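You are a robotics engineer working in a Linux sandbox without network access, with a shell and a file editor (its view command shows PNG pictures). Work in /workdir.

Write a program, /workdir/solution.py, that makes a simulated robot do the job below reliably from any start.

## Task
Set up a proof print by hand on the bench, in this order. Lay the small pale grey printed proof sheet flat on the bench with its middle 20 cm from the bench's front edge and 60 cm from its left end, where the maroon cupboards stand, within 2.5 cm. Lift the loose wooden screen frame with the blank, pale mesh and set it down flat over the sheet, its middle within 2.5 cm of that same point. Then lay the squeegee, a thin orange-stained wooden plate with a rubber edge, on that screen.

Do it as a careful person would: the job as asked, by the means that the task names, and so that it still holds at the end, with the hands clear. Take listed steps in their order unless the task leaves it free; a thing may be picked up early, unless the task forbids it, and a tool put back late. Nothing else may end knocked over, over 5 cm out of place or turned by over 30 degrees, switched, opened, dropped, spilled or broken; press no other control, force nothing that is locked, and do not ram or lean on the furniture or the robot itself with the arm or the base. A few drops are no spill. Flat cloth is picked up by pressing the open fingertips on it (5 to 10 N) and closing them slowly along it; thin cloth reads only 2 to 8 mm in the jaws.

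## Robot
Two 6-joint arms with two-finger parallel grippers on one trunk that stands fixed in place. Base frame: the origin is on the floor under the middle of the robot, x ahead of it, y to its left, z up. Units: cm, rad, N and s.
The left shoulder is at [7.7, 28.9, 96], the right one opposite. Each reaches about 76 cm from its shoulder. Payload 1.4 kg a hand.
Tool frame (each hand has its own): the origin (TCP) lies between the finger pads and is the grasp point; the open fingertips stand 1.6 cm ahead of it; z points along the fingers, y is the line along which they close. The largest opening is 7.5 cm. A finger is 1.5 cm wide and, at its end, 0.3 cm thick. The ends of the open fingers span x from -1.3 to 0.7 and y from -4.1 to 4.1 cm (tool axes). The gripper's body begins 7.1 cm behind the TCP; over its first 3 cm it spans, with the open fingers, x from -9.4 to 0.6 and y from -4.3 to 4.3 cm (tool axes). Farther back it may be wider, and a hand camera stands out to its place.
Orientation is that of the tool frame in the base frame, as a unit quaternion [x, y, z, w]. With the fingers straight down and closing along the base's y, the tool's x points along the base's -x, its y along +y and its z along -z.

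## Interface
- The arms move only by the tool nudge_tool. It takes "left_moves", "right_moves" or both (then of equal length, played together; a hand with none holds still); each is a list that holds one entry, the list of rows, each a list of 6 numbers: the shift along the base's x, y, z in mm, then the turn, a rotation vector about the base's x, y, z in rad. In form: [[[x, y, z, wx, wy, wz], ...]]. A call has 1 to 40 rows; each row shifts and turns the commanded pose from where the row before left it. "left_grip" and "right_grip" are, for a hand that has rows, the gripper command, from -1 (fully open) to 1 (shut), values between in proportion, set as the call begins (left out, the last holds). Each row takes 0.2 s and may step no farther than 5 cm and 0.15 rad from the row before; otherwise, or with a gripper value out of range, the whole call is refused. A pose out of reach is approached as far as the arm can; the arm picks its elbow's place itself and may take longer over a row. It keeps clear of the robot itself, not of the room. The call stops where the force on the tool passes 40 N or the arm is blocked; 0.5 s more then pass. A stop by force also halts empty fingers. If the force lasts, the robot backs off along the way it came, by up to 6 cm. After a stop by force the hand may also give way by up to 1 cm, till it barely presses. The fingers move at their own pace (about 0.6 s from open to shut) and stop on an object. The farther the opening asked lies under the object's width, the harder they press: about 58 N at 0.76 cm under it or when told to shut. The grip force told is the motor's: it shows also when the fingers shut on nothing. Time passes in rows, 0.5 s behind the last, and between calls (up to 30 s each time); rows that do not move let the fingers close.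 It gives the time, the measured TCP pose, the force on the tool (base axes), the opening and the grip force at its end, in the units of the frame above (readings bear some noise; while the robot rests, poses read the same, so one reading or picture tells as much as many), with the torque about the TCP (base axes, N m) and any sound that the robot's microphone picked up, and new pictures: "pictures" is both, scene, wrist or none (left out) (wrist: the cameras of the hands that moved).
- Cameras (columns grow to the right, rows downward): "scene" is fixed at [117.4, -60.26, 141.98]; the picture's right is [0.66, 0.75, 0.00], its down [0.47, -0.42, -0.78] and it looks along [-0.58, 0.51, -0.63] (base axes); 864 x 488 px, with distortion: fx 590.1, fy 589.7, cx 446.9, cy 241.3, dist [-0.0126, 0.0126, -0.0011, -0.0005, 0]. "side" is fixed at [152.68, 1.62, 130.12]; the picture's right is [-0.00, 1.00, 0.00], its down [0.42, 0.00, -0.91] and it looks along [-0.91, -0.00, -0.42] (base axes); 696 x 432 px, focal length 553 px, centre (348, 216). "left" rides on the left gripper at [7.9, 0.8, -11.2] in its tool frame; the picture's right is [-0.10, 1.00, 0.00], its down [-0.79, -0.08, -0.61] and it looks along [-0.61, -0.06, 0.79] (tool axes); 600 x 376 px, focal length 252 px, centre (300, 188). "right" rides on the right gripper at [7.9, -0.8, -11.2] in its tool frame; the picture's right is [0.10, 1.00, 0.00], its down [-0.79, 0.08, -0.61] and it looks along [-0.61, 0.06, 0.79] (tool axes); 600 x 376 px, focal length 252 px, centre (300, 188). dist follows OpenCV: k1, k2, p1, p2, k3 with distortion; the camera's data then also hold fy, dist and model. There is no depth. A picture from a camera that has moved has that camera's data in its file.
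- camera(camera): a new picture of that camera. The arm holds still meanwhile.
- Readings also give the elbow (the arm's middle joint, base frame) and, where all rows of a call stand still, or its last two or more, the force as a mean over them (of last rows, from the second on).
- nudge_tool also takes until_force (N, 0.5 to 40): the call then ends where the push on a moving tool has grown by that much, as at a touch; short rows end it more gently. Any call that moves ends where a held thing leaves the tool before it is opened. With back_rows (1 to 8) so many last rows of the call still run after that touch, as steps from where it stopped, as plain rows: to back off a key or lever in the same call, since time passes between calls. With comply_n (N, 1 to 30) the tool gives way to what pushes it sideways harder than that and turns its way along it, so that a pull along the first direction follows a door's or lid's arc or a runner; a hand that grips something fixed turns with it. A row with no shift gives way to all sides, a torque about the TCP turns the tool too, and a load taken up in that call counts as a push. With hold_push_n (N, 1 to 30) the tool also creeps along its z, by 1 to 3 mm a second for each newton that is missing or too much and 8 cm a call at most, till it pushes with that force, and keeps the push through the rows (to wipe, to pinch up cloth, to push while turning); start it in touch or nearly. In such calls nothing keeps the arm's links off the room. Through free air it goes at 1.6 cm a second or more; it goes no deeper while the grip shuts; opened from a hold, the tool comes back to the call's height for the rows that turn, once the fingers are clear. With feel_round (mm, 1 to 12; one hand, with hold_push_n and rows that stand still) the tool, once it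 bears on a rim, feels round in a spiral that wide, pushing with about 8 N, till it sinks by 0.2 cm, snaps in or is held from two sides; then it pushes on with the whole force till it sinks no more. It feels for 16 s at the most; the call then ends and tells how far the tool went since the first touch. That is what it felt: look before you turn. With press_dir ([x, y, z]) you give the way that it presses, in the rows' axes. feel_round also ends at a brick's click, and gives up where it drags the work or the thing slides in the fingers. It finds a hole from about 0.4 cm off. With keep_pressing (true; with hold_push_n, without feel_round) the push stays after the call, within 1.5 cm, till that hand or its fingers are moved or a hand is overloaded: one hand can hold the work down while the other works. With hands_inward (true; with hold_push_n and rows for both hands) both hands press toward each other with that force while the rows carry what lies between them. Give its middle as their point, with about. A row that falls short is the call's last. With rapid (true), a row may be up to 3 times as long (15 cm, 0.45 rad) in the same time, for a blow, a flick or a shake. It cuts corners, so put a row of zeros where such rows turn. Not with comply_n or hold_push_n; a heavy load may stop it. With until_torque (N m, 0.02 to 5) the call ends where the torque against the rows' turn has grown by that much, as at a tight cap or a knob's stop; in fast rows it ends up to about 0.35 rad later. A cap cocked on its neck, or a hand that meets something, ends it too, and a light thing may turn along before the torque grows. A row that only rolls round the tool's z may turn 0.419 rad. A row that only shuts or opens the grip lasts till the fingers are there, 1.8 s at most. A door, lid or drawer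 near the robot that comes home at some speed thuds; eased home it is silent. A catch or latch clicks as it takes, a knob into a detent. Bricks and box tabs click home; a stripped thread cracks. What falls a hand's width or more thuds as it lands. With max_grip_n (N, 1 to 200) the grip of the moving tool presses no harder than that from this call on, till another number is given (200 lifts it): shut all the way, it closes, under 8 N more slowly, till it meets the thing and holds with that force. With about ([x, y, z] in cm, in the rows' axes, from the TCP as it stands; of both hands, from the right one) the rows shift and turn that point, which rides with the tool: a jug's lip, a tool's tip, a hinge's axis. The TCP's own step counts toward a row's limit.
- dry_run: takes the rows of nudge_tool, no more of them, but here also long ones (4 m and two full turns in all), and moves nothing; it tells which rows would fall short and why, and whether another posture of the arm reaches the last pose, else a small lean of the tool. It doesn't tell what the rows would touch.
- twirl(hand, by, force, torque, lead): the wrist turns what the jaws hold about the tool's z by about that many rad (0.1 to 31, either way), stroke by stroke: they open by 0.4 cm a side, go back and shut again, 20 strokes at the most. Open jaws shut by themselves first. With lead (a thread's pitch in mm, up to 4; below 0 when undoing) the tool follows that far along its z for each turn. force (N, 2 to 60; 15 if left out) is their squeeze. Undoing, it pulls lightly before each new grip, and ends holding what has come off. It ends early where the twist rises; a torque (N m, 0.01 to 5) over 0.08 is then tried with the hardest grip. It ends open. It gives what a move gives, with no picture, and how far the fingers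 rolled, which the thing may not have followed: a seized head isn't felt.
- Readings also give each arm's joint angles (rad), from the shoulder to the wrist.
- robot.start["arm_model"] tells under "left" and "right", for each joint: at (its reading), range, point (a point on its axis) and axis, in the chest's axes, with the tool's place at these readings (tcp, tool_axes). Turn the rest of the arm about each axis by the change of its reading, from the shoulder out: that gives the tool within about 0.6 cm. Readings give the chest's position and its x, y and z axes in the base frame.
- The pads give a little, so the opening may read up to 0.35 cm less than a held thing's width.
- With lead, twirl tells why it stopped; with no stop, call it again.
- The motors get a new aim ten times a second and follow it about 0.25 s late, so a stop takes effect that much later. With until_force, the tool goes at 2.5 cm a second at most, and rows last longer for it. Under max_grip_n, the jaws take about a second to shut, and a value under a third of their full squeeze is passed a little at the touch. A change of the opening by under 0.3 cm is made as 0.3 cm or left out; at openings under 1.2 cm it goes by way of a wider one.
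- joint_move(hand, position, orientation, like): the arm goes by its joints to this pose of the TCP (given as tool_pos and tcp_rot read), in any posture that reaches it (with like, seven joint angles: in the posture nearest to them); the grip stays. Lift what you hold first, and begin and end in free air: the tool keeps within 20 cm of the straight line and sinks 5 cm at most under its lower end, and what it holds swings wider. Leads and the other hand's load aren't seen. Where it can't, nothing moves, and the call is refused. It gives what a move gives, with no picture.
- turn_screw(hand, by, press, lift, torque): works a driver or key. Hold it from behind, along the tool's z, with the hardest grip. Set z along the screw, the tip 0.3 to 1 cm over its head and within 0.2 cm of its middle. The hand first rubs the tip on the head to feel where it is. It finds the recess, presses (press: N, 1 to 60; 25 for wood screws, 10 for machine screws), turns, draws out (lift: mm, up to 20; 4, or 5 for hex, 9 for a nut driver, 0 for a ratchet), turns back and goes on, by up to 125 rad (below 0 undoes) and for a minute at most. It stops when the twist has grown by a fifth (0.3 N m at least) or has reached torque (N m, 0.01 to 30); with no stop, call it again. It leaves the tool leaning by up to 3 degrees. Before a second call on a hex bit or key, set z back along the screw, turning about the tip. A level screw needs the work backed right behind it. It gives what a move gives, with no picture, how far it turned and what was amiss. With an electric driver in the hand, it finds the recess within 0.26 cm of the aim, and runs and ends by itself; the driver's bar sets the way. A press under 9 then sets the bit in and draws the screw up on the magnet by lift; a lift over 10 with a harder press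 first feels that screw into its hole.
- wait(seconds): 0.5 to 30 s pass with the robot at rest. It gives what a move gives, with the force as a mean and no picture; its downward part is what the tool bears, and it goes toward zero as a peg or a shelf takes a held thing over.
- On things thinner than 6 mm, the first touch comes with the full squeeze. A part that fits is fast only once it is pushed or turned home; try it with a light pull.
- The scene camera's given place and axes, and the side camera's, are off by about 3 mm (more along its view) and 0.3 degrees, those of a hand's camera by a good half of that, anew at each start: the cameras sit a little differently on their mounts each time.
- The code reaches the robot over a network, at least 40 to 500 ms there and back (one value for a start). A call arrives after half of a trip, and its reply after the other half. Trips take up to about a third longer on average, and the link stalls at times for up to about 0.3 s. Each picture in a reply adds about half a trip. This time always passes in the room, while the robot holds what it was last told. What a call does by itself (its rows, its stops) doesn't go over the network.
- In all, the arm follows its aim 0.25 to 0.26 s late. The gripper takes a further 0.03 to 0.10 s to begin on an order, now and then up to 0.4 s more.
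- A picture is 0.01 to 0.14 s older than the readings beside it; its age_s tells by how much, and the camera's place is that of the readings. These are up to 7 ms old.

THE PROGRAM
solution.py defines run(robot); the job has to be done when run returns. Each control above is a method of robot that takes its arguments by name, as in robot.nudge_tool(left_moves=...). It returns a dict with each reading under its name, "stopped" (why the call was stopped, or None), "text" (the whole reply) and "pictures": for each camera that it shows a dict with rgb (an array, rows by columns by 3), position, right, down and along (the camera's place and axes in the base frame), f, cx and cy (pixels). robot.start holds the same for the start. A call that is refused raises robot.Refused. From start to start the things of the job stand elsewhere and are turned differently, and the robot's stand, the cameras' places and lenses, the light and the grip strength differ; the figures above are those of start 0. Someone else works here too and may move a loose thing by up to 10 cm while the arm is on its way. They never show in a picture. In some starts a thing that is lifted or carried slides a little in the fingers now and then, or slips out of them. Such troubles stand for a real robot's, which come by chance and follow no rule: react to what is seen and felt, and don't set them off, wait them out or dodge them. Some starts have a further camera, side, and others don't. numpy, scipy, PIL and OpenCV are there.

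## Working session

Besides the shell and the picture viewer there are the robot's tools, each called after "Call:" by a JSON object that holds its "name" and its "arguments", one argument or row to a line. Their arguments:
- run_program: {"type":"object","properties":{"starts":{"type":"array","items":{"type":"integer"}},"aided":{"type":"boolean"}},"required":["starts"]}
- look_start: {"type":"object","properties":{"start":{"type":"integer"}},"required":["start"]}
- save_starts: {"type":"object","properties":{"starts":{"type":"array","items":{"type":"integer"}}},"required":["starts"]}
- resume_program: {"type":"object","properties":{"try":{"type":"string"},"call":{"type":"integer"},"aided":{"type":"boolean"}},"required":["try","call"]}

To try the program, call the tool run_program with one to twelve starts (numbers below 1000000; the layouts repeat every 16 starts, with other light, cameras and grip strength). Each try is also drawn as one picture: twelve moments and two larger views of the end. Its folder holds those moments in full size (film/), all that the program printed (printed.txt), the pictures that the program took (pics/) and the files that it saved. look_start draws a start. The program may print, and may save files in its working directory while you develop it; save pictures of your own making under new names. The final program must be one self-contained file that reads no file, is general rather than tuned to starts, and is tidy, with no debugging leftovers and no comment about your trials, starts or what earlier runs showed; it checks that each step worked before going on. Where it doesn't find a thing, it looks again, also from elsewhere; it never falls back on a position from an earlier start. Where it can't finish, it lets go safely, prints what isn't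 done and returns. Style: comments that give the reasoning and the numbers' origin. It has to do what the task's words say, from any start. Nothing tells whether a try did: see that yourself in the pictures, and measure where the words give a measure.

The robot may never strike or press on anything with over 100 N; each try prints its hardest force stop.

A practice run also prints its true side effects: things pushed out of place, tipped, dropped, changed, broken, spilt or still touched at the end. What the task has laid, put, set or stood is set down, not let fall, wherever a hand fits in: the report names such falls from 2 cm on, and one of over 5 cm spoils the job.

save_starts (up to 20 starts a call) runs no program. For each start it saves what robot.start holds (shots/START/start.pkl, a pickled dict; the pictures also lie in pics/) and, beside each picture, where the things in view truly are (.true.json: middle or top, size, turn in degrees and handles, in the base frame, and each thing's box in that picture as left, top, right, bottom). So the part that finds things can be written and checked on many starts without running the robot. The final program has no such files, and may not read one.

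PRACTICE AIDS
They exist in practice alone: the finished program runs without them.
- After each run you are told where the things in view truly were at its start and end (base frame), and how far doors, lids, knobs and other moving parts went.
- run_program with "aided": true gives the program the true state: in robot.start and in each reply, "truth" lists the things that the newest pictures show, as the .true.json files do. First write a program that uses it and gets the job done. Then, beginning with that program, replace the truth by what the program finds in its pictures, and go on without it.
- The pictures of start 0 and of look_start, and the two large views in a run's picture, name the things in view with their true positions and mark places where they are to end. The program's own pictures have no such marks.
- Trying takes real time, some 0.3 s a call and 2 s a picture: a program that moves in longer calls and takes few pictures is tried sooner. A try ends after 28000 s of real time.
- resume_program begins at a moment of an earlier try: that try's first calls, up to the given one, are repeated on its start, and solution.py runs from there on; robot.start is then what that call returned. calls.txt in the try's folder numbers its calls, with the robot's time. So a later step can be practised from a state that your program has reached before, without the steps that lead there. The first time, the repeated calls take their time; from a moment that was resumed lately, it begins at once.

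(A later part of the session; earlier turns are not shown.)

View /workdir/pics/m0.png

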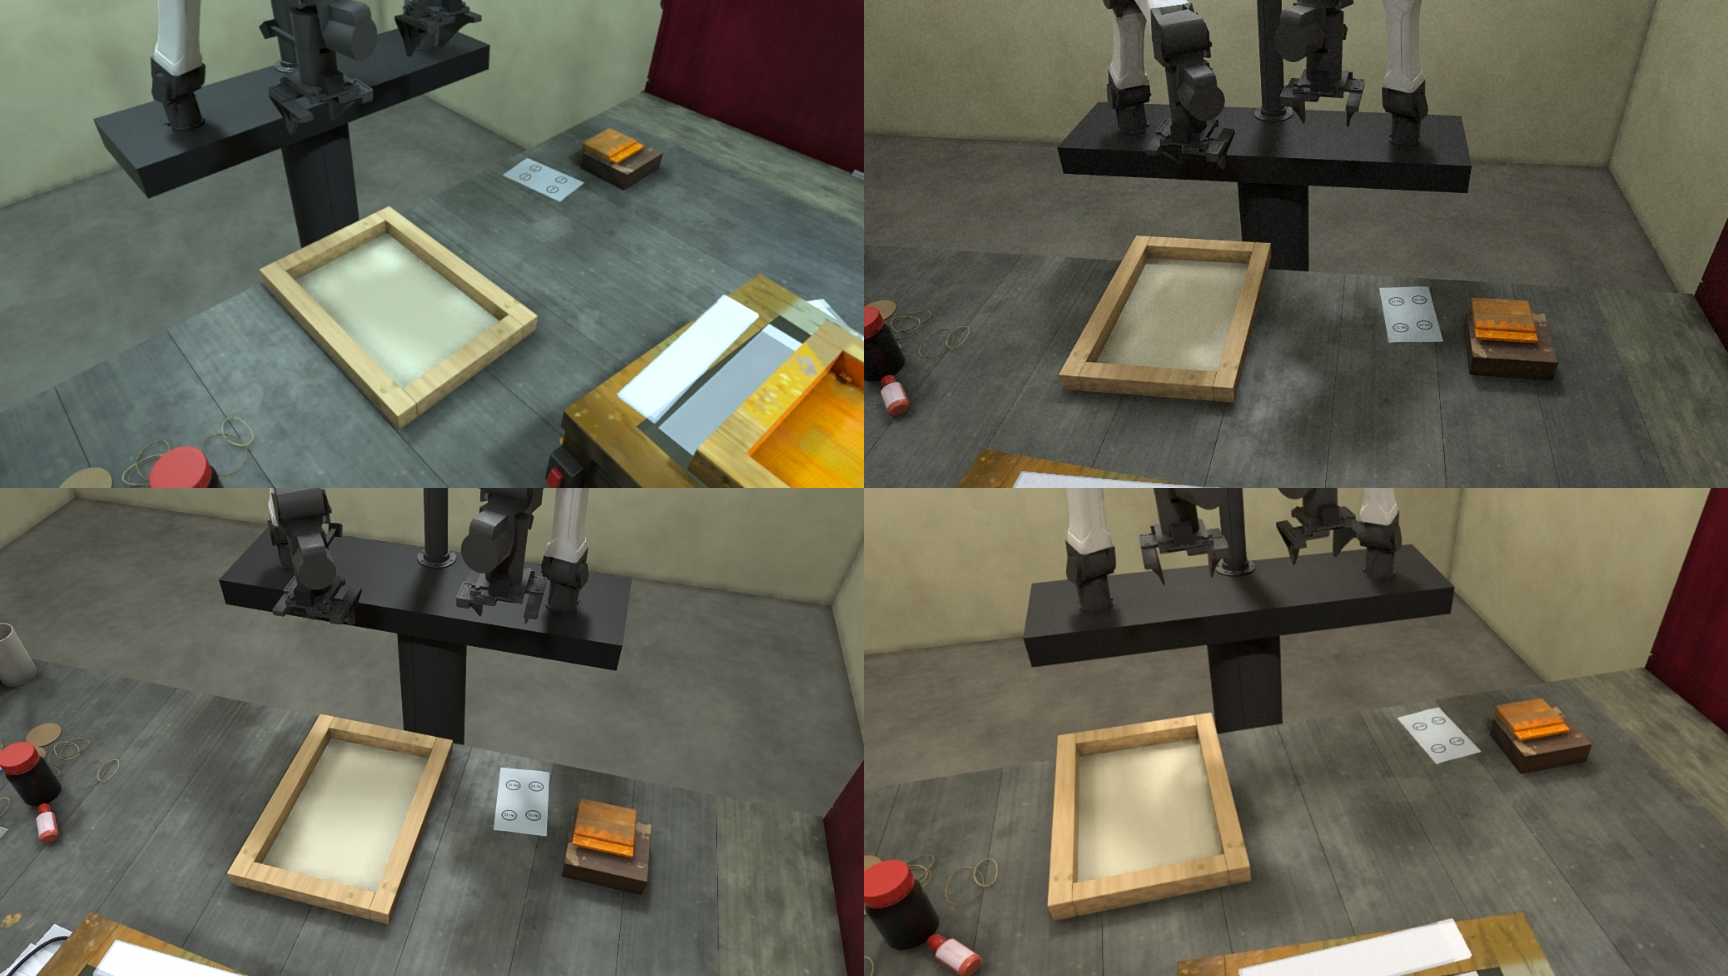

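View /workdir/pics/m1.png

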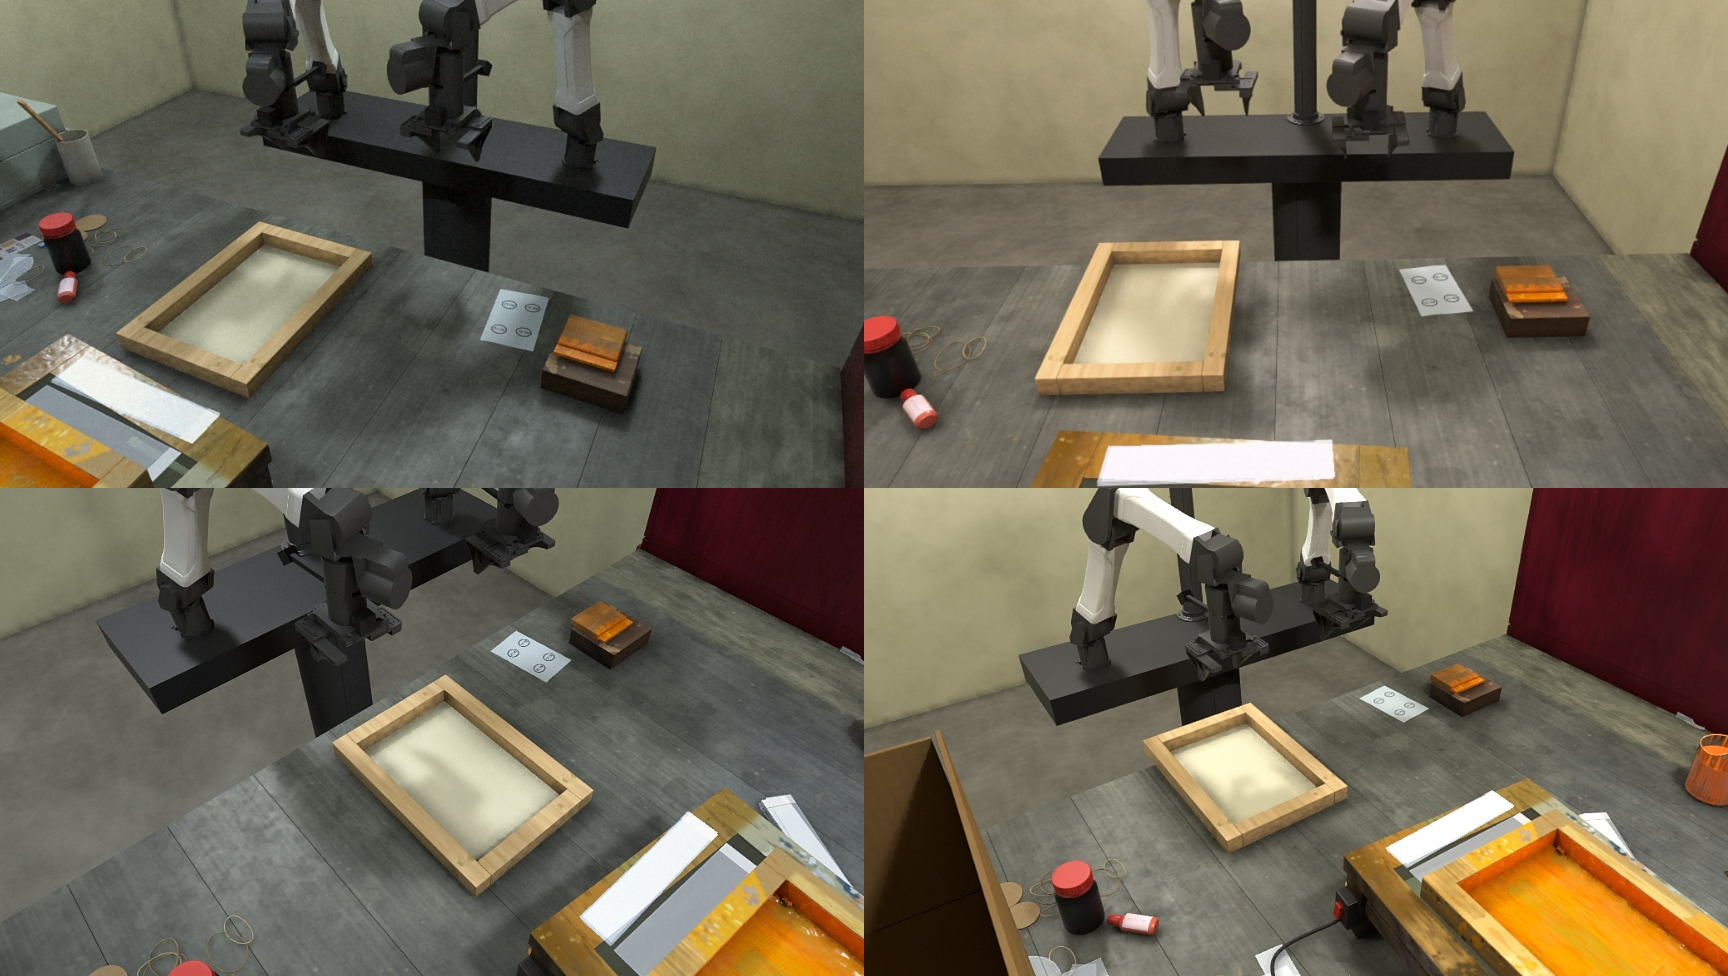

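View /workdir/pics/m2.png

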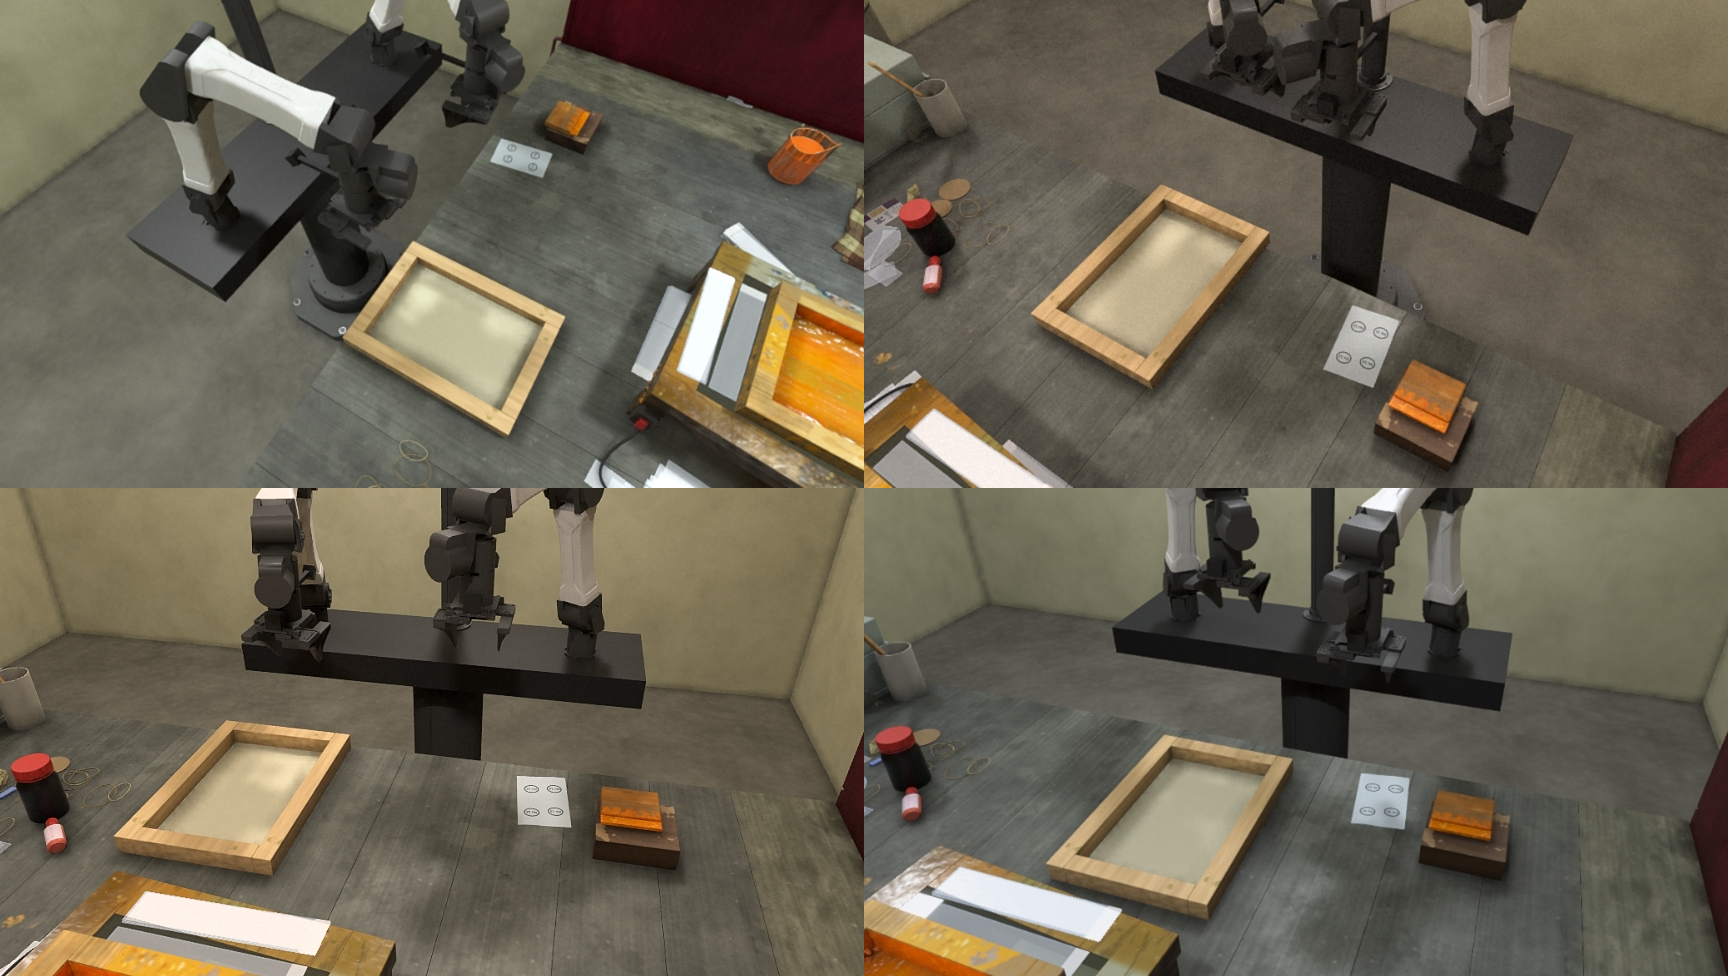

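View /workdir/pics/m3.png

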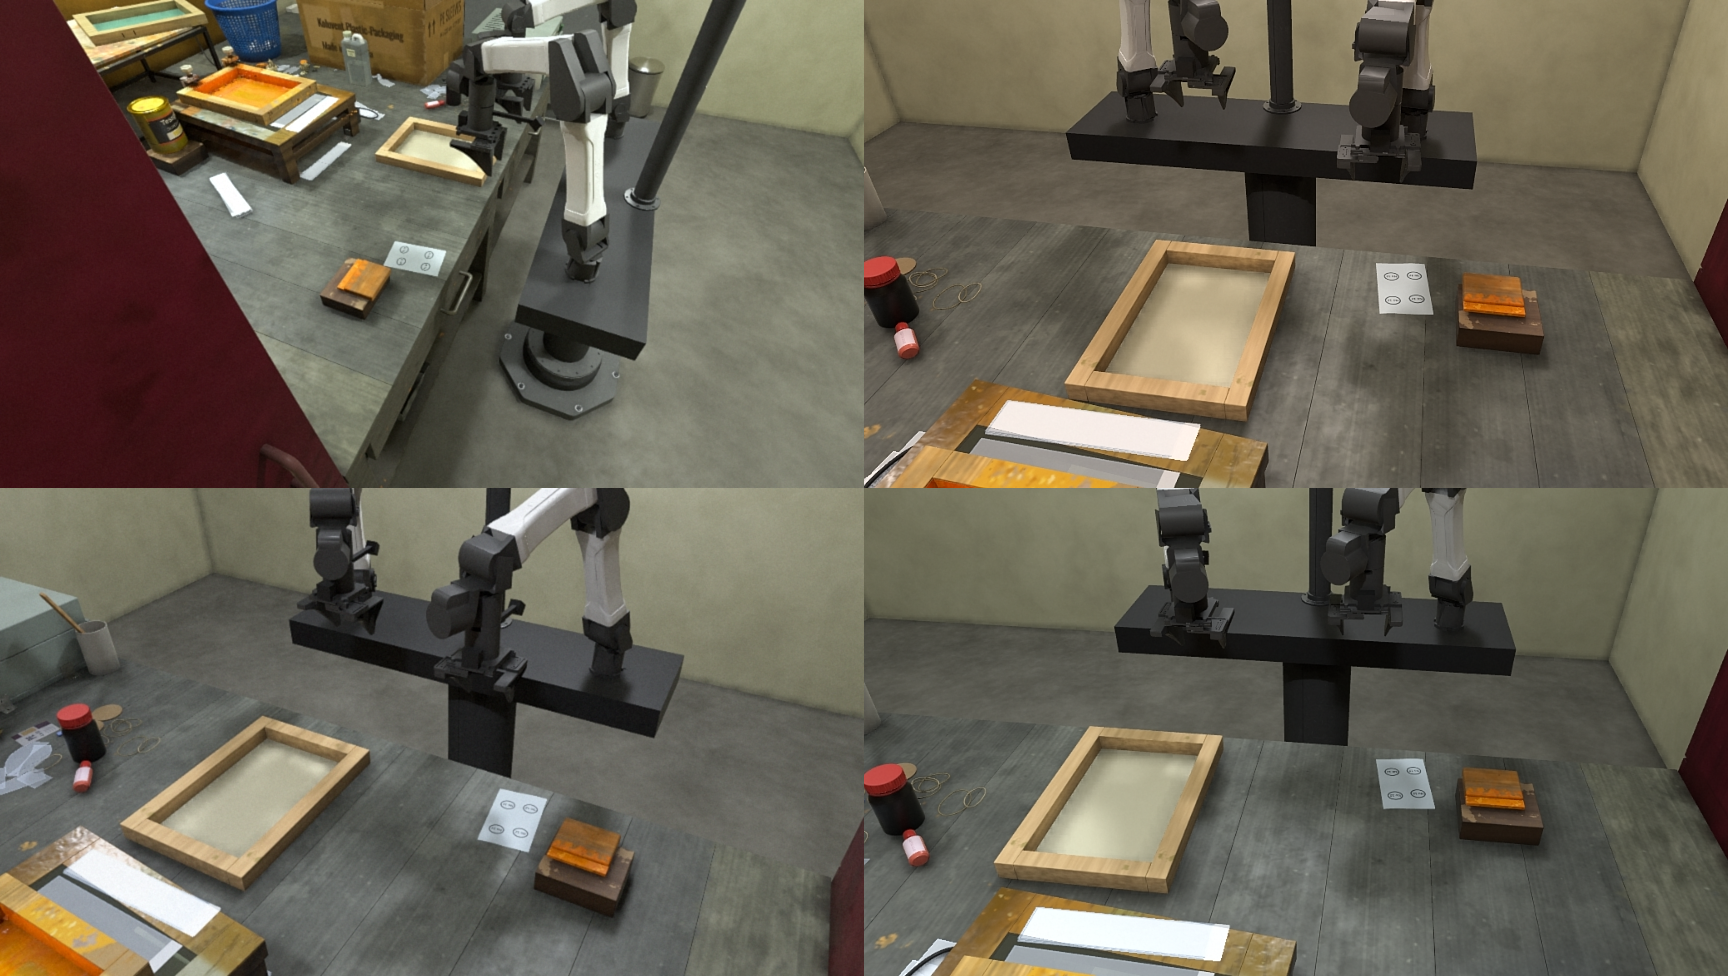

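```bash
mkdir -p /workdir/dev; cd /workdir; cat > dev/util.py <<'E'
import pickle,json,glob,numpy as np,cv2
def load(s): return pickle.load(open(f'/workdir/shots/{s}/start.pkl','rb'))
def truth(s):
    seen={}
    for f in glob.glob(f'/workdir/shots/{s}/pics/*.true.json'):
        for t in json.load(open(f))['things']: seen[t['name']]=t
    return seen
def project(p,P):
    P=np.asarray(P,float)-np.asarray(p['position'])
    z=P@np.asarray(p['along']); x=P@np.asarray(p['right'])/z; y=P@np.asarray(p['down'])/z
    if p.get('dist') is not None:
        k1,k2,p1,p2,k3=p['dist']; r=x*x+y*y; g=1+k1*r+k2*r*r+k3*r**3
        x,y=x*g+2*p1*x*y+p2*(r+2*x*x), y*g+p1*(r+2*y*y)+2*p2*x*y
    u=p['f']*x+p['cx']; v=p.get('fy',p['f'])*y+p['cy']
    return np.stack([np.where(z>0,u,-1e4),np.where(z>0,v,-1e4)],-1)
def top(p,z,x0,x1,y0,y1,res):
    X,Y=np.meshgrid(np.arange(x1,x0,-res),np.arange(y1,y0,-res),indexing='ij')
    uv=project(p,np.stack([X,Y,np.full_like(X,z)],-1)).astype(np.float32)
    return cv2.remap(p['rgb'],uv[...,0],uv[...,1],cv2.INTER_CUBIC)
def save(n,im): cv2.imwrite(f'/workdir/pics/{n}.png',np.ascontiguousarray(im[...,::-1]))
def loadpic(path):
    p=json.load(open(path[:-4]+'.json')); p={k:(np.array(v) if isinstance(v,list) else v) for k,v in p.items()}
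    p['rgb']=cv2.imread(path)[...,::-1].copy(); return p
E
python3 -c "
import sys;sys.path.insert(0,'dev')
from util import *
ims=[]
for s in range(16):
    d=load(s);t=truth(s)['front bench strip']['top']; ex=t[0]-12.5; ey=t[1]+64
    im=top(d['pictures']['scene'],75,ex-15,ex+65,ey-115,ey+15,0.3)
    cv2.drawMarker(im,(int(15/.3),int(65/.3)),(0,255,0),cv2.MARKER_CROSS,30,1)
    cv2.drawMarker(im,(int(75/.3),int(45/.3)),(0,255,0),cv2.MARKER_CROSS,10,1)
    cv2.drawMarker(im,(int(15/.3),int(25/.3)),(0,255,0),cv2.MARKER_CROSS,10,1)
    cv2.putText(im,str(s),(5,20),0,0.7,(255,255,0),2)
    ims.append(im)
save('t',np.vstack([np.hstack(ims[4*k:4*k+4]) for k in range(4)]))
ims=[]
for s in [2,4,9,12,14,6]:
    d=load(s);p=d['pictures']['scene'];u,v=project(p,truth(s)['stained squeegee']['centre']).astype(int)
    ims.append(cv2.resize(p['rgb'][v-45:v+55,u-55:u+55],None,fx=5,fy=5,interpolation=cv2.INTER_CUBIC))
save('u',np.vstack([np.hstack(ims[:3]),np.hstack(ims[3:])]))
"
```

```text
(no output)
```

View /workdir/pics/t.png

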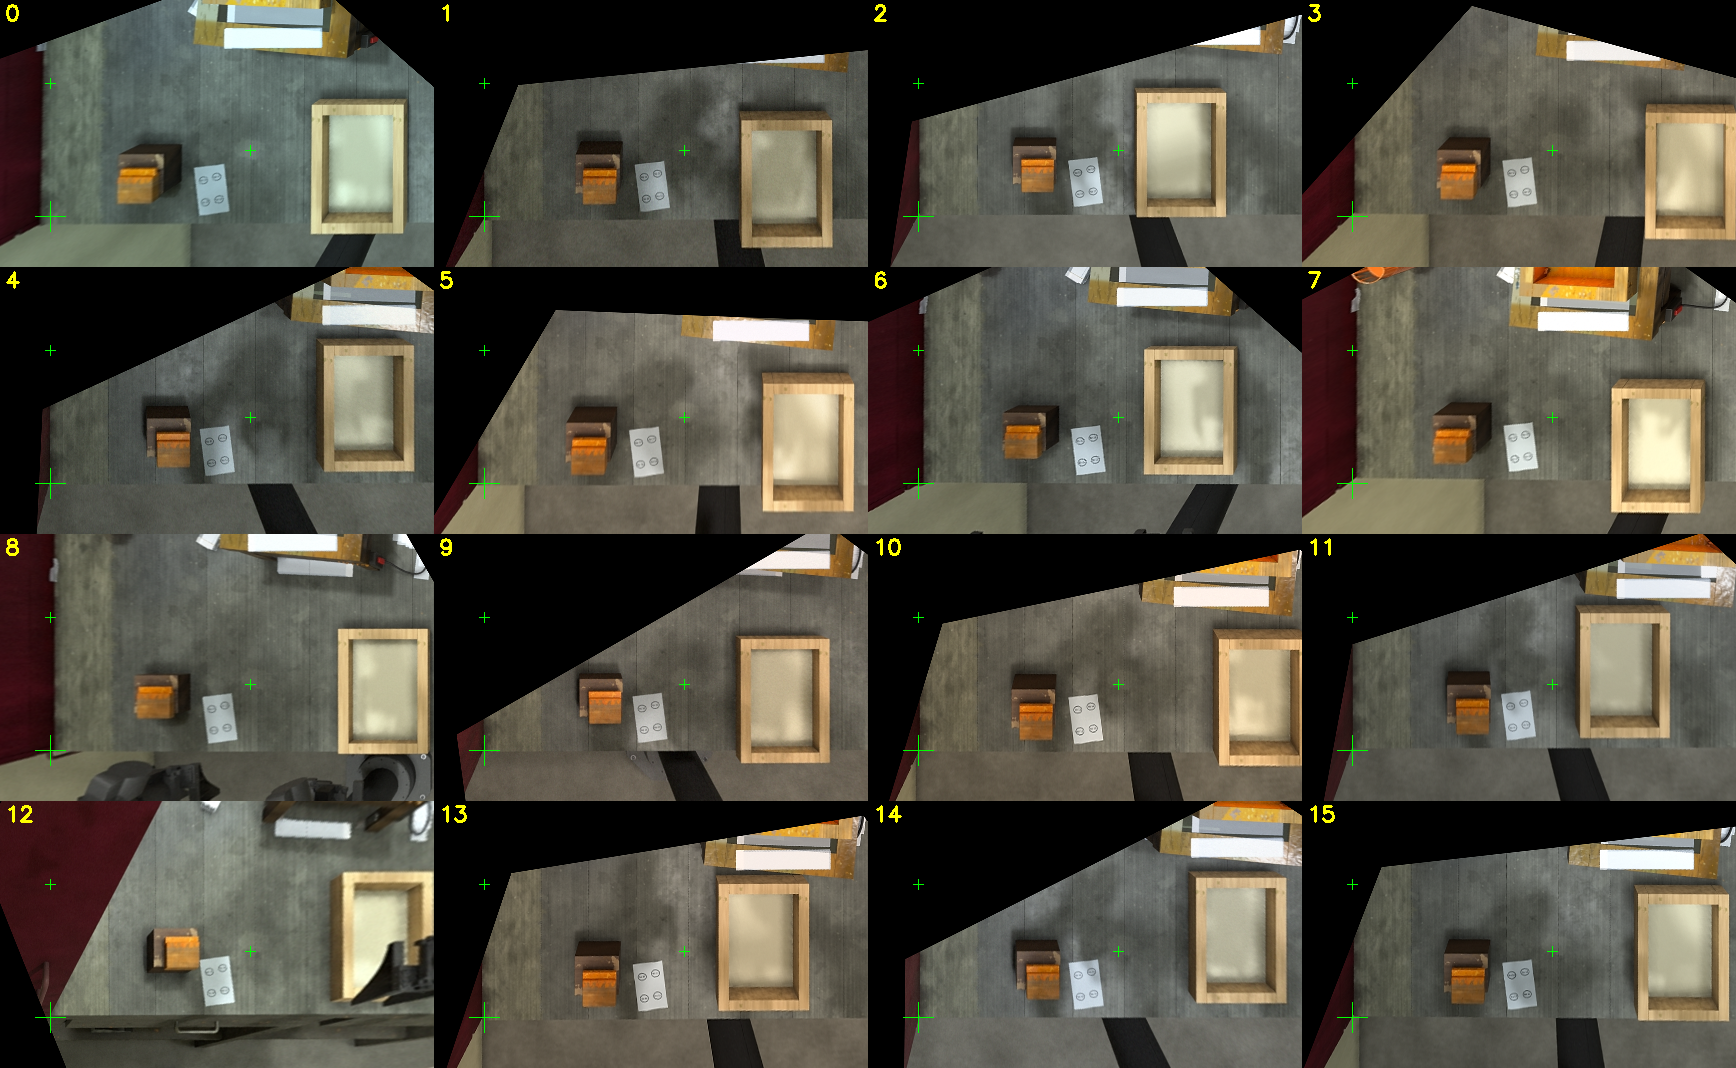

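View /workdir/pics/u.png

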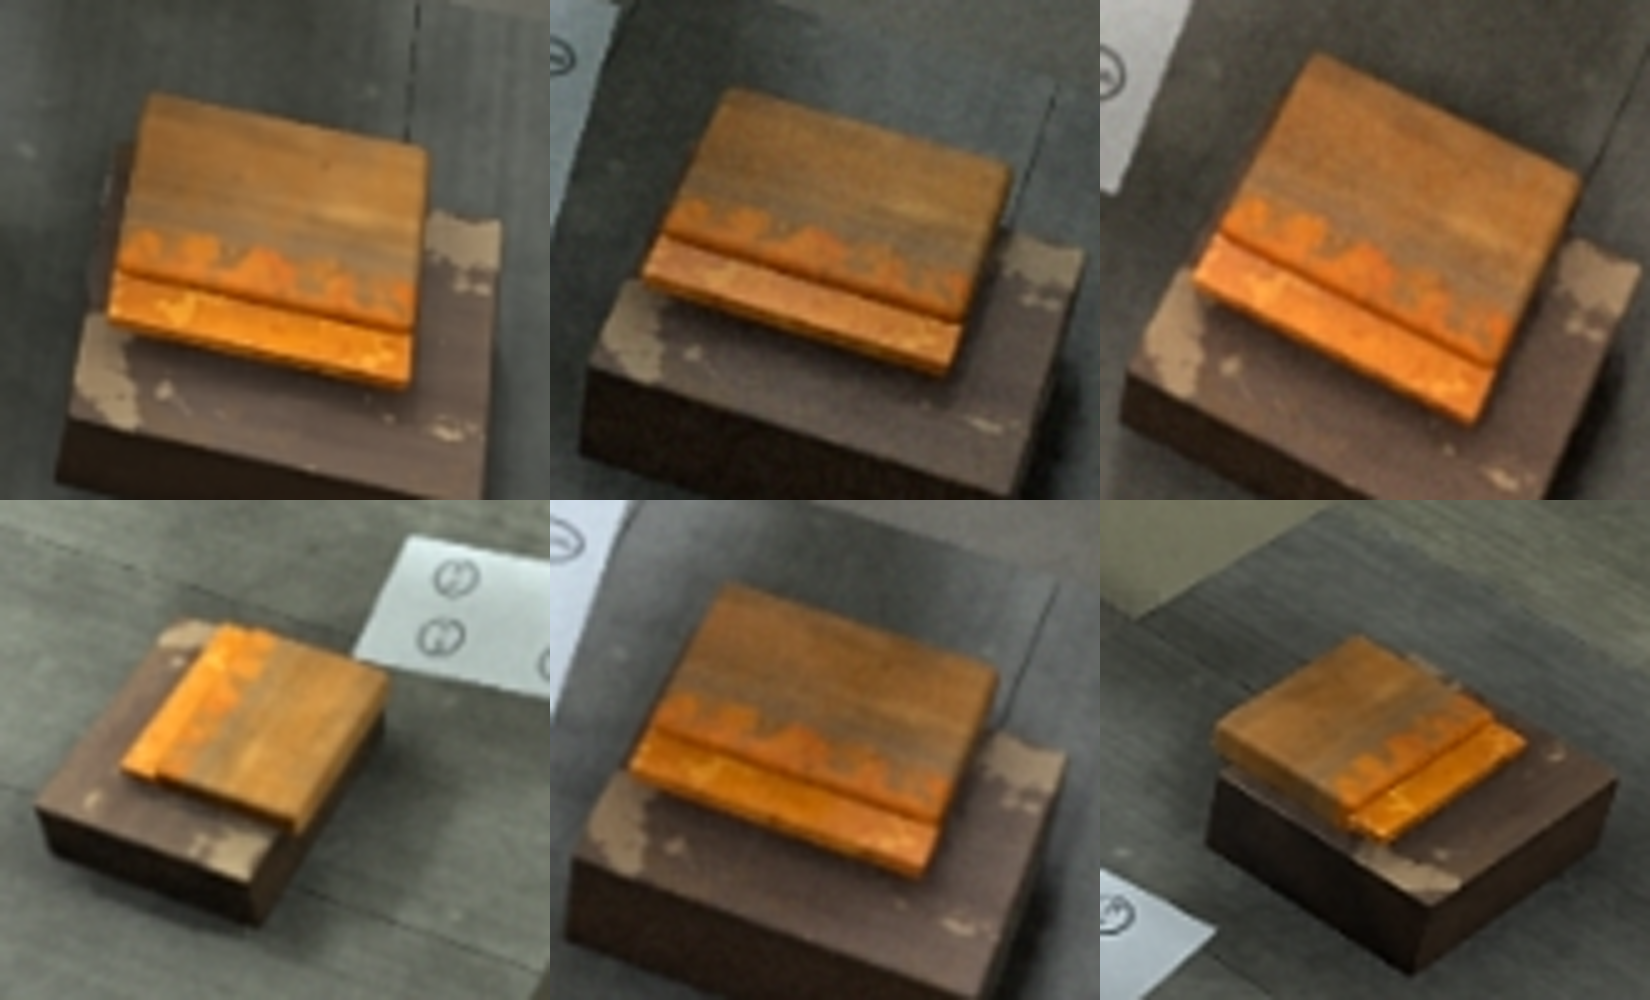

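```bash
cd /workdir; cat > dev/kin.py <<'E'
import numpy as np
from scipy.spatial.transform import Rotation as Rot
class Kin:
    def __init__(s,start,side):
        m=start['arm_model'][side]; C=np.array(start['chest axes']).T; c=np.array(start['chest position'])
        s.idx=[i for i,r in enumerate(m['range']) if r[1]>r[0]]
        s.q0=np.array(m['at'])[s.idx]; s.rng=np.array(m['range'])[s.idx]
        s.pt=np.array(m['point'])[s.idx]@C.T+c; a=np.array(m['axis'])[s.idx]@C.T; s.ax=a/np.linalg.norm(a,axis=1)[:,None]
        s.p0=C@np.array(m['tcp'])+c; s.R0=Rot.from_matrix(C@np.array(m['tool_axes']).T).as_matrix()
    def fk(s,q):
        R=np.eye(3);t=np.zeros(3);pts=[];axs=[]
        for i in range(6):
            pts.append(R@s.pt[i]+t);axs.append(R@s.ax[i])
            Ri=Rot.from_rotvec(s.ax[i]*(q[i]-s.q0[i])).as_matrix()
            t=t+R@(s.pt[i]-Ri@s.pt[i]);R=R@Ri
        return R@s.p0+t,R@s.R0,np.array(pts),np.array(axs)
    def ik(s,p,R,q=None):
        q=(s.q0 if q is None else q).copy()
        for it in range(100):
            pp,RR,pts,axs=s.fk(q)
            e=np.r_[p-pp,20*Rot.from_matrix(R@RR.T).as_rotvec()]
            if np.linalg.norm(e)<0.02:break
            J=np.vstack([np.cross(axs,pp-pts).T,20*axs.T])
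            d=J.T@np.linalg.solve(J@J.T+1*np.eye(6),e); d*=min(1,0.4/np.abs(d).max())
            q=np.clip(q+d,s.rng[:,0],s.rng[:,1])
        return q,np.linalg.norm(e)
DOWN=np.diag([-1.,1,-1])
def ori(pitch=0,yaw=0,roll=0):
    """pitch deg: fingers lean forward from straight down"""
    return Rot.from_euler('z',yaw,degrees=True).as_matrix()@Rot.from_euler('y',-pitch,degrees=True).as_matrix()@DOWN@Rot.from_euler('z',roll,degrees=True).as_matrix()
E
python3 -c "
import sys;sys.path.insert(0,'dev')
from util import *;from kin import *
np.set_printoptions(precision=2,suppress=True)
d=load(0);L=Kin(d,'left');R=Kin(d,'right')
print('frame grips, right arm: min pitch for reach')
for y in [-40,-30,-20,-10,0,10,20,30]:
    row=[]
    for x in [30,35,40,45,50,55,60,65,70]:
        ok=[p for p in range(0,80,5) if R.ik(np.array([x,y,77.5]),ori(p))[1]<0.1]
        row.append(f'{ok[0]:2d}-{ok[-1]:2d}' if ok else '  -  ')
    print(y,row)
print('squeegee')
for x,y in [(45,45),(45,35),(55,35),(50,45),(35,45),(35,35)]:
  for pitch in [90,80,70,60]:
    for roll in [90,-90]:
        q,e=L.ik(np.array([x,y,79.8]),ori(pitch,0,roll)); print(x,y,pitch,roll,q,round(e,2),L.fk(q)[2][3], ori(pitch,0,roll)[:,0])
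"
```

```text
frame grips, right arm: min pitch for reach
-40 [' 0-55', ' 0-60', ' 0-65', ' 0-70', ' 0-75', ' 5-75', '15-75', '30-75', '40-75']
-30 [' 0-40', ' 0-55', ' 0-60', ' 0-65', ' 0-70', ' 0-75', '15-75', '25-75', '40-75']
-20 [' 0-55', ' 0-60', ' 0-65', ' 0-70', ' 0-75', ' 5-75', '15-75', '30-75', '40-75']
-10 [' 0-75', ' 0-75', ' 0-75', ' 0-75', ' 0-75', '10-75', '25-75', '35-75', '50-75']
0 [' 0-75', ' 0-75', ' 0-75', ' 0-75', '10-75', '25-75', '35-75', '50-75', '60-75']
10 [' 0-75', ' 0-75', '10-75', '20-75', '30-75', '45-75', '55-75', '75-75', '  -  ']
20 ['25-75', '35-75', '45-75', '55-75', '65-75', '  -  ', '  -  ', '  -  ', '  -  ']
30 ['  -  ', '  -  ', '  -  ', '  -  ', '  -  ', '  -  ', '  -  ', '  -  ', '  -  ']
squeegee
45 45 90 90 [-0.45  1.18  3.05 -1.54  1.12 -1.57] 34.84 [12.71 33.23 89.47] [-0.  1. -0.]
45 45 90 -90 [-0.72  1.22  2.44 -1.54  0.85  1.57] 14.43 [21.01 43.04 80.81] [-0. -1. -0.]
45 45 80 90 [-0.44  1.07  2.71 -1.54  1.14 -1.65] 15.06 [19.88 36.51 85.51] [-0.  1. -0.]
45 45 80 -90 [-0.71  1.03  2.44 -1.54  0.87  1.42] 3.51 [23.05 44.62 84.44] [-0. -1. -0.]
45 45 70 90 [-0.43  0.86  2.65 -1.54  1.17 -1.72] 0.69 [23.11 37.75 88.24] [-0.  1. -0.]
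45 45 70 -90 [-0.69  0.83  2.46 -1.28  0.93  1.29] 0.0 [24.23 45.12 88.66] [-0. -1. -0.]
45 45 60 90 [-0.41  0.64  2.63 -1.14  1.22 -1.78] 0.01 [24.83 38.11 92.05] [-0.  1. -0.]
45 45 60 -90 [-0.67  0.67  2.43 -0.89  1.    1.2 ] 0.0 [25.92 45.71 92.51] [-0. -1. -0.]
45 35 90 90 [-0.03  1.31  3.05 -1.54  1.55 -1.57] 38.3 [12.5  30.17 88.79] [-0.  1. -0.]
45 35 90 -90 [-0.4   1.21  3.   -1.54  1.16  1.57] 31.74 [13.43 33.17 88.28] [-0. -1. -0.]
45 35 80 90 [-0.03  1.08  2.93 -1.54  1.55 -1.57] 22.64 [16.53 30.27 87.93] [-0.  1. -0.]
45 35 80 -90 [-0.39  1.07  2.72 -1.54  1.18  1.5 ] 14.46 [19.9  35.79 85.5 ] [-0. -1. -0.]
45 35 70 90 [-0.03  0.89  2.75 -1.54  1.55 -1.58] 5.72 [22.08 30.4  88.23] [-0.  1. -0.]
45 35 70 -90 [-0.38  0.86  2.67 -1.54  1.21  1.43] 1.5 [22.96 36.82 88.22] [-0. -1. -0.]
45 35 60 90 [-0.02  0.65  2.72 -1.28  1.55 -1.58] 0.0 [24.18 30.43 91.81] [-0.  1. -0.]
45 35 60 -90 [-0.37  0.64  2.65 -1.17  1.26  1.38] 0.01 [24.71 37.15 92.02] [-0. -1. -0.]
55 35 90 90 [-0.02  1.21  2.32 -1.54  1.55 -1.57] 13.23 [28.93 30.41 80.44] [-0.  1. -0.]
55 35 90 -90 [-0.28  1.21  2.24 -1.54  1.29  1.57] 10.08 [30.1  37.   80.13] [-0. -1. -0.]
55 35 80 90 [-0.02  1.05  2.32 -1.54  1.55 -1.57] 2.64 [31.25 30.45 84.  ] [-0.  1. -0.]
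55 35 80 -90 [-0.28  1.05  2.26 -1.54  1.29  1.52] 0.66 [31.62 37.38 84.03] [-0. -1. -0.]
55 35 70 90 [-0.02  0.88  2.34 -1.3   1.55 -1.58] 0.0 [32.41 30.47 88.02] [-0.  1. -0.]
55 35 70 -90 [-0.27  0.88  2.29 -1.24  1.31  1.47] 0.0 [32.71 37.52 88.11] [-0. -1. -0.]
55 35 60 90 [-0.02  0.74  2.3  -0.94  1.56 -1.58] 0.0 [34.18 30.48 91.81] [-0.  1. -0.]
55 35 60 -90 [-0.27  0.75  2.25 -0.89  1.34  1.44] 0.0 [34.47 37.73 91.92] [-0. -1. -0.]
50 45 90 90 [-0.37  1.2   2.55 -1.54  1.2  -1.57] 20.48 [22.21 36.28 82.03] [-0.  1. -0.]
50 45 90 -90 [-0.62  1.21  2.23 -1.54  0.95  1.57] 9.12 [26.53 44.56 80.08] [-0. -1. -0.]
50 45 80 90 [-0.37  1.04  2.46 -1.54  1.21 -1.64] 6.52 [26.38 37.81 84.25] [-0.  1. -0.]
50 45 80 -90 [-0.61  1.04  2.27 -1.53  0.97  1.45] 0.0 [27.7  45.24 84.25] [-0. -1. -0.]
50 45 70 90 [-0.36  0.85  2.47 -1.38  1.24 -1.7 ] 0.0 [27.9  38.17 88.16] [-0.  1. -0.]
50 45 70 -90 [-0.6   0.87  2.3  -1.18  1.01  1.34] 0.0 [28.78 45.58 88.48] [-0. -1. -0.]
50 45 60 90 [-0.34  0.69  2.44 -1.01  1.27 -1.75] 0.0 [29.65 38.46 91.98] [-0.  1. -0.]
50 45 60 -90 [-0.58  0.73  2.26 -0.81  1.08  1.25] 0.0 [30.51 46.06 92.33] [-0. -1. -0.]
35 45 90 90 [-1.35  1.53  3.05 -1.54  0.05 -1.87] 29.1 [ 7.08 34.74 87.99] [-0.  1. -0.]
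35 45 90 -90 [-1.01  1.31  2.77 -1.54  0.56  1.56] 22.5 [12.07 39.64 83.4 ] [-0. -1. -0.]
35 45 80 90 [-0.73  1.41  3.05 -1.54  0.84 -1.73] 33.03 [10.32 33.88 88.4 ] [-0.  1. -0.]
35 45 80 -90 [-1.    1.06  2.71 -1.54  0.6   1.31] 8.24 [14.47 43.03 85.52] [-0. -1. -0.]
35 45 70 90 [-0.68  1.    3.05 -1.54  0.94 -1.84] 15.42 [12.65 35.32 90.54] [-0.  1. -0.]
35 45 70 -90 [-0.97  0.8   2.73 -1.38  0.69  1.11] 0.0 [15.84 44.27 89.49] [-0. -1. -0.]
35 45 60 90 [-0.63  0.66  2.97 -1.44  1.04 -1.92] 0.01 [15.71 37.04 92.41] [-0.  1. -0.]
35 45 60 -90 [-0.93  0.56  2.71 -0.93  0.81  0.98] 0.0 [17.39 45.13 93.25] [-0. -1. -0.]
35 35 90 90 [ 3.02  2.06  2.73 -0.34  1.55  1.59] 11.57 [ 5.61 29.96 79.59] [-0.  1. -0.]
35 35 90 -90 [-1.17  1.8   3.05 -1.54  0.36  1.56] 38.68 [ 7.   32.37 87.52] [-0. -1. -0.]
35 35 80 90 [-2.58  2.06  3.05 -1.54  2.42 -2.06] 70.48 [ 5.66 30.22 87.65] [-0.  1. -0.]
35 35 80 -90 [-0.66  1.38  3.05 -1.54  0.91  1.43] 28.74 [10.74 33.69 88.51] [-0. -1. -0.]
35 35 70 90 [-0.05  1.37  3.05 -1.54  1.53 -1.58] 29.82 [12.04 30.27 88.52] [-0.  1. -0.]
35 35 70 -90 [-0.62  1.02  3.05 -1.54  0.99  1.33] 14.94 [12.82 34.84 90.36] [-0. -1. -0.]
35 35 60 90 [-0.04  0.85  3.05 -1.54  1.54 -1.59] 8.36 [15.23 30.37 91.54] [-0.  1. -0.]
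35 35 60 -90 [-0.57  0.69  3.   -1.51  1.08  1.26] 0.01 [15.47 36.09 92.31] [-0. -1. -0.]
```

```bash
cd /workdir; cat > dev/mot.py <<'E'
import pickle
class Bot:
    def __init__(s,robot):
        s.r=robot; s.last=robot.start; s.n=0
    def pose(s,h):
        return np.array(s.last[h+'_tool_pos'],float),Rot.from_quat(s.last[h+'_tcp_rot']).as_matrix()
    def show(s,h,tag=''):
        p,R=s.pose(h);l=s.last
        print(f"{tag:14s} t={l['t']} p={p.round(2)} z={R[:,2].round(3)} y={R[:,1].round(3)} F={l[h+'_wrist_force']} T={l[h+'_ft_torque']} w={l[h+'_gripper_width']} g={l[h+'_grasp_force']} stop={l['stopped']}")
    def call(s,h,rows,grip=None,**k):
        k[h+'_moves']=[[list(map(float,r)) for r in rows]]
        if grip is not None:k[h+'_grip']=grip
        s.last=s.r.nudge_tool(**k); return s.last
    def shift(s,h,d,w=(0,0,0),step=2.5,turn=0.1,grip=None,hold=0,**k):
        d=np.array(d,float);w=np.array(w,float)
        n=int(max(1,np.ceil(np.linalg.norm(d)/step),np.ceil(np.linalg.norm(w)/turn)));n=min(n,40-hold)
        return s.call(h,[np.r_[d*10/n,w/n]]*n+[np.zeros(6)]*hold,grip,**k)
    def go(s,h,p,R,fix=1,tag='go',**k):
        for i in range(fix+1):
            p0,R0=s.pose(h)
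            s.shift(h,np.array(p)-p0,Rot.from_matrix(R@R0.T).as_rotvec(),**k)
            s.show(h,tag)
            if s.last['stopped']:break
    def snap(s,c):
        r=s.r.camera(camera=c); return r
def thing(r,name):
    for t in (r.get('truth') or []):
        if t['name']==name:return t
E
cat > dev/e1.py <<'E'
def run(robot):
    np.set_printoptions(suppress=True,linewidth=200)
    b=Bot(robot); print(robot.start['truth'])
    sh=np.array(thing(robot.start,'proof sheet')['centre']); sq=np.array(thing(robot.start,'stained squeegee')['centre'])
    b.shift('left',[0,0,0],hold=2);b.show('left','still')
    b.shift('left',[0,0,0],hold=2);b.show('left','still')
    print(b.last['text'])
    b.go('left',sq+[-10,0,10],ori(25),fix=2); r=b.snap('left'); print(r.keys(), r['text'], r.get('truth'))
    b.go('left',sq+[-12,0,2],ori(60,0,-90),fix=2); b.snap('left'); b.snap('scene');b.snap('side')
    b.go('left',sq+[-12,0,10],ori(40,0,-45),fix=0)
    b.go('left',sh+[-3,0,8],ori(10),fix=2,grip=-0.2); b.snap('left')
    b.go('left',sh+[0,0,3.5],ori(10),fix=1); b.snap('left')
    for i in range(10):
        b.shift('left',[0,0,-0.4],step=0.4,hold=2); b.show('left','down')
    b.snap('left'); b.snap('side')
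    b.shift('left',[10,-10,0],step=0.7); b.show('left','drag')
    b.snap('left'); r=b.snap('side'); print(thing(r,'proof sheet'))
    b.shift('left',[0,0,8],step=1); b.show('left','up')
    r=b.snap('scene'); print(thing(r,'proof sheet'))
E
cat dev/kin.py dev/mot.py dev/e1.py > solution.py
```

```text
(no output)
```

Call:
{"name": "run_program", "arguments": {
  "starts": [4],
  "aided": true
}}

```text
start 4: the program ran to its end; ended at 56 s after 37 calls; force stops 0; side effects: none; picture: runs/002_start4/film.png
truly, at the start (base frame, cm): proof sheet middle [45.0, 31.0, 75.1], its own corners [[37.5, 34.5, 75.0], [38.6, 25.8, 75.0], [52.5, 27.5, 75.0], [51.4, 36.2, 75.0]], 100% lying open; front bench strip top [47.5, 17.0, 75.0], turned -90.0 degrees; blank spare screen middle [60.3, -11.6, 76.6], turned 0.0 degrees; stained squeegee middle [50.9, 45.0, 79.8], turned -90.0 degrees; rubber band middle [58.2, -42.5, 75.2]; rubber band middle [59.9, -45.1, 75.1]; wooden offcut middle [53.0, 46.0, 77.0], turned -90.0 degrees; rubber band middle [55.0, -51.9, 75.2]
truly, at the end (base frame, cm): proof sheet middle [55.2, 21.4, 75.1], its own corners [[47.8, 24.9, 75.0], [48.8, 16.2, 75.0], [62.7, 17.9, 75.0], [61.7, 26.6, 75.0]], 100% lying open; front bench strip top [47.5, 17.0, 75.0], turned -90.0 degrees; blank spare screen middle [60.3, -11.6, 76.6], turned 0.0 degrees; stained squeegee middle [50.9, 45.0, 79.8], turned -90.0 degrees; left bench drawer middle [52.5, 28.5, 59.6], slid to 0.0 (shut 0.0, open 32.0); wooden offcut middle [53.0, 46.0, 77.0], turned -90.0 degrees; rubber band middle [58.2, -42.5, 75.2]; plastic sleeve middle [90.1, 2.0, 75.0], its own corners [[91.8, -9.2, 75.0], [92.8, 13.0, 75.0], [88.4, 13.2, 75.0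], [87.4, -9.0, 75.0]], 100% lying open; plastic sleeve middle [90.3, 2.2, 75.1], its own corners [[91.9, -9.0, 75.0], [93.1, 13.2, 75.3], [88.7, 13.4, 75.0], [87.5, -8.8, 75.0]], 100% lying open; plastic sleeve middle [90.5, 2.4, 75.1], its own corners [[92.0, -8.8, 75.1], [93.4, 13.3, 75.3], [89.0, 13.6, 75.1], [87.7, -8.5, 75.1]], 100% lying open; rubber band middle [59.9, -45.1, 75.1]; rubber band middle [55.0, -51.9, 75.2]
truly, parts that move: left bench drawer slides from 0 (shut) to 320 (open) mm: 0 at the start, 0 to 0 on the way, 0 at the end
4.1, 0.5, 1.5] T=[0.03, -0.05, -0.03] w=4.5 g=0.0 stop=None
down           t=31.0 p=[45.16 31.03 78.32] z=[ 0.171  0.002 -0.985] y=[-0.     1.     0.002] F=[-3.2, -0.4, 0.8] T=[0.02, 0.01, -0.03] w=4.5 g=0.2 stop=None
down           t=32.5 p=[45.15 31.02 77.95] z=[ 0.169  0.002 -0.986] y=[-0.     1.     0.002] F=[-2.5, 0.2, 0.7] T=[0.05, 0.05, -0.02] w=4.5 g=0.1 stop=None
down           t=34.0 p=[45.31 31.   77.66] z=[ 0.173  0.002 -0.985] y=[-0.     1.     0.002] F=[-0.6, 0.5, 1.1] T=[0.02, 0.04, -0.05] w=4.5 g=0.1 stop=None
down           t=35.5 p=[45.51 31.02 77.33] z=[ 0.181  0.002 -0.983] y=[-0.     1.     0.002] F=[0.0, 0.5, 1.4] T=[0.04, 0.02, -0.04] w=4.5 g=0.1 stop=None
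down           t=37.0 p=[45.51 30.97 76.87] z=[ 0.179  0.002 -0.984] y=[-0.     1.     0.002] F=[0.2, -0.2, 1.7] T=[0.03, 0.04, 0.0] w=4.5 g=0.0 stop=None
down           t=38.5 p=[45.54 30.98 76.73] z=[ 0.181  0.002 -0.983] y=[-0.     1.     0.002] F=[-0.1, 1.1, 4.7] T=[-0.08, 0.0, 0.01] w=4.5 g=0.0 stop=None
down           t=40.0 p=[45.54 30.99 76.71] z=[ 0.181  0.002 -0.983] y=[-0.     1.     0.002] F=[-1.7, 0.5, 5.2] T=[-0.08, 0.03, -0.02] w=4.5 g=0.0 stop=None
down           t=41.6 p=[45.54 31.02 76.69] z=[ 0.181  0.002 -0.983] y=[-0.     1.     0.002] F=[-1.4, 0.7, 6.9] T=[-0.08, 0.06, 0.0] w=4.5 g=0.1 stop=None
down           t=43.1 p=[45.49 30.99 76.65] z=[ 0.181  0.002 -0.983] y=[-0.     1.     0.002] F=[-2.4, 0.0, 8.9] T=[-0.17, 0.13, -0.03] w=4.5 g=0.1 stop=None
down           t=44.6 p=[45.5  30.97 76.62] z=[ 0.181  0.002 -0.983] y=[-0.     1.     0.002] F=[-5.3, 0.2, 11.7] T=[-0.18, 0.07, -0.03] w=4.5 g=0.0 stop=None
drag           t=51.2 p=[55.74 21.24 76.69] z=[ 0.189 -0.004 -0.982] y=[ 0.     1.    -0.004] F=[-12.6, 3.6, 7.5] T=[-0.08, -0.03, -0.06] w=4.5 g=0.1 stop=None
{'name': 'proof sheet', 'centre': [55.3, 21.4, 75.0], 'corners': [[62.8, 17.9, 75.0], [61.7, 26.6, 75.0], [47.8, 24.9, 75.0], [48.9, 16.2, 75.0]], 'top_z': 75.1, 'own_corners': [[47.8, 24.9, 75.0], [48.9, 16.2, 75.0], [62.8, 17.9, 75.0], [61.7, 26.6, 75.0]], 'lies_open': 1.0}
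up             t=54.9 p=[54.91 21.   81.31] z=[ 0.146  0.004 -0.989] y=[0.002 1.    0.004] F=[-0.3, -0.2, -3.0] T=[0.0, -0.03, -0.03] w=4.5 g=0.0 stop=None
{'name': 'proof sheet', 'centre': [55.2, 21.4, 75.1], 'corners': [[62.7, 17.9, 75.0], [61.7, 26.6, 75.0], [47.8, 24.9, 75.0], [48.8, 16.2, 75.0]], 'top_z': 75.1, 'own_corners': [[47.8, 24.9, 75.0], [48.8, 16.2, 75.0], [62.7, 17.9, 75.0], [61.7, 26.6, 75.0]], 'lies_open': 1.0}
```

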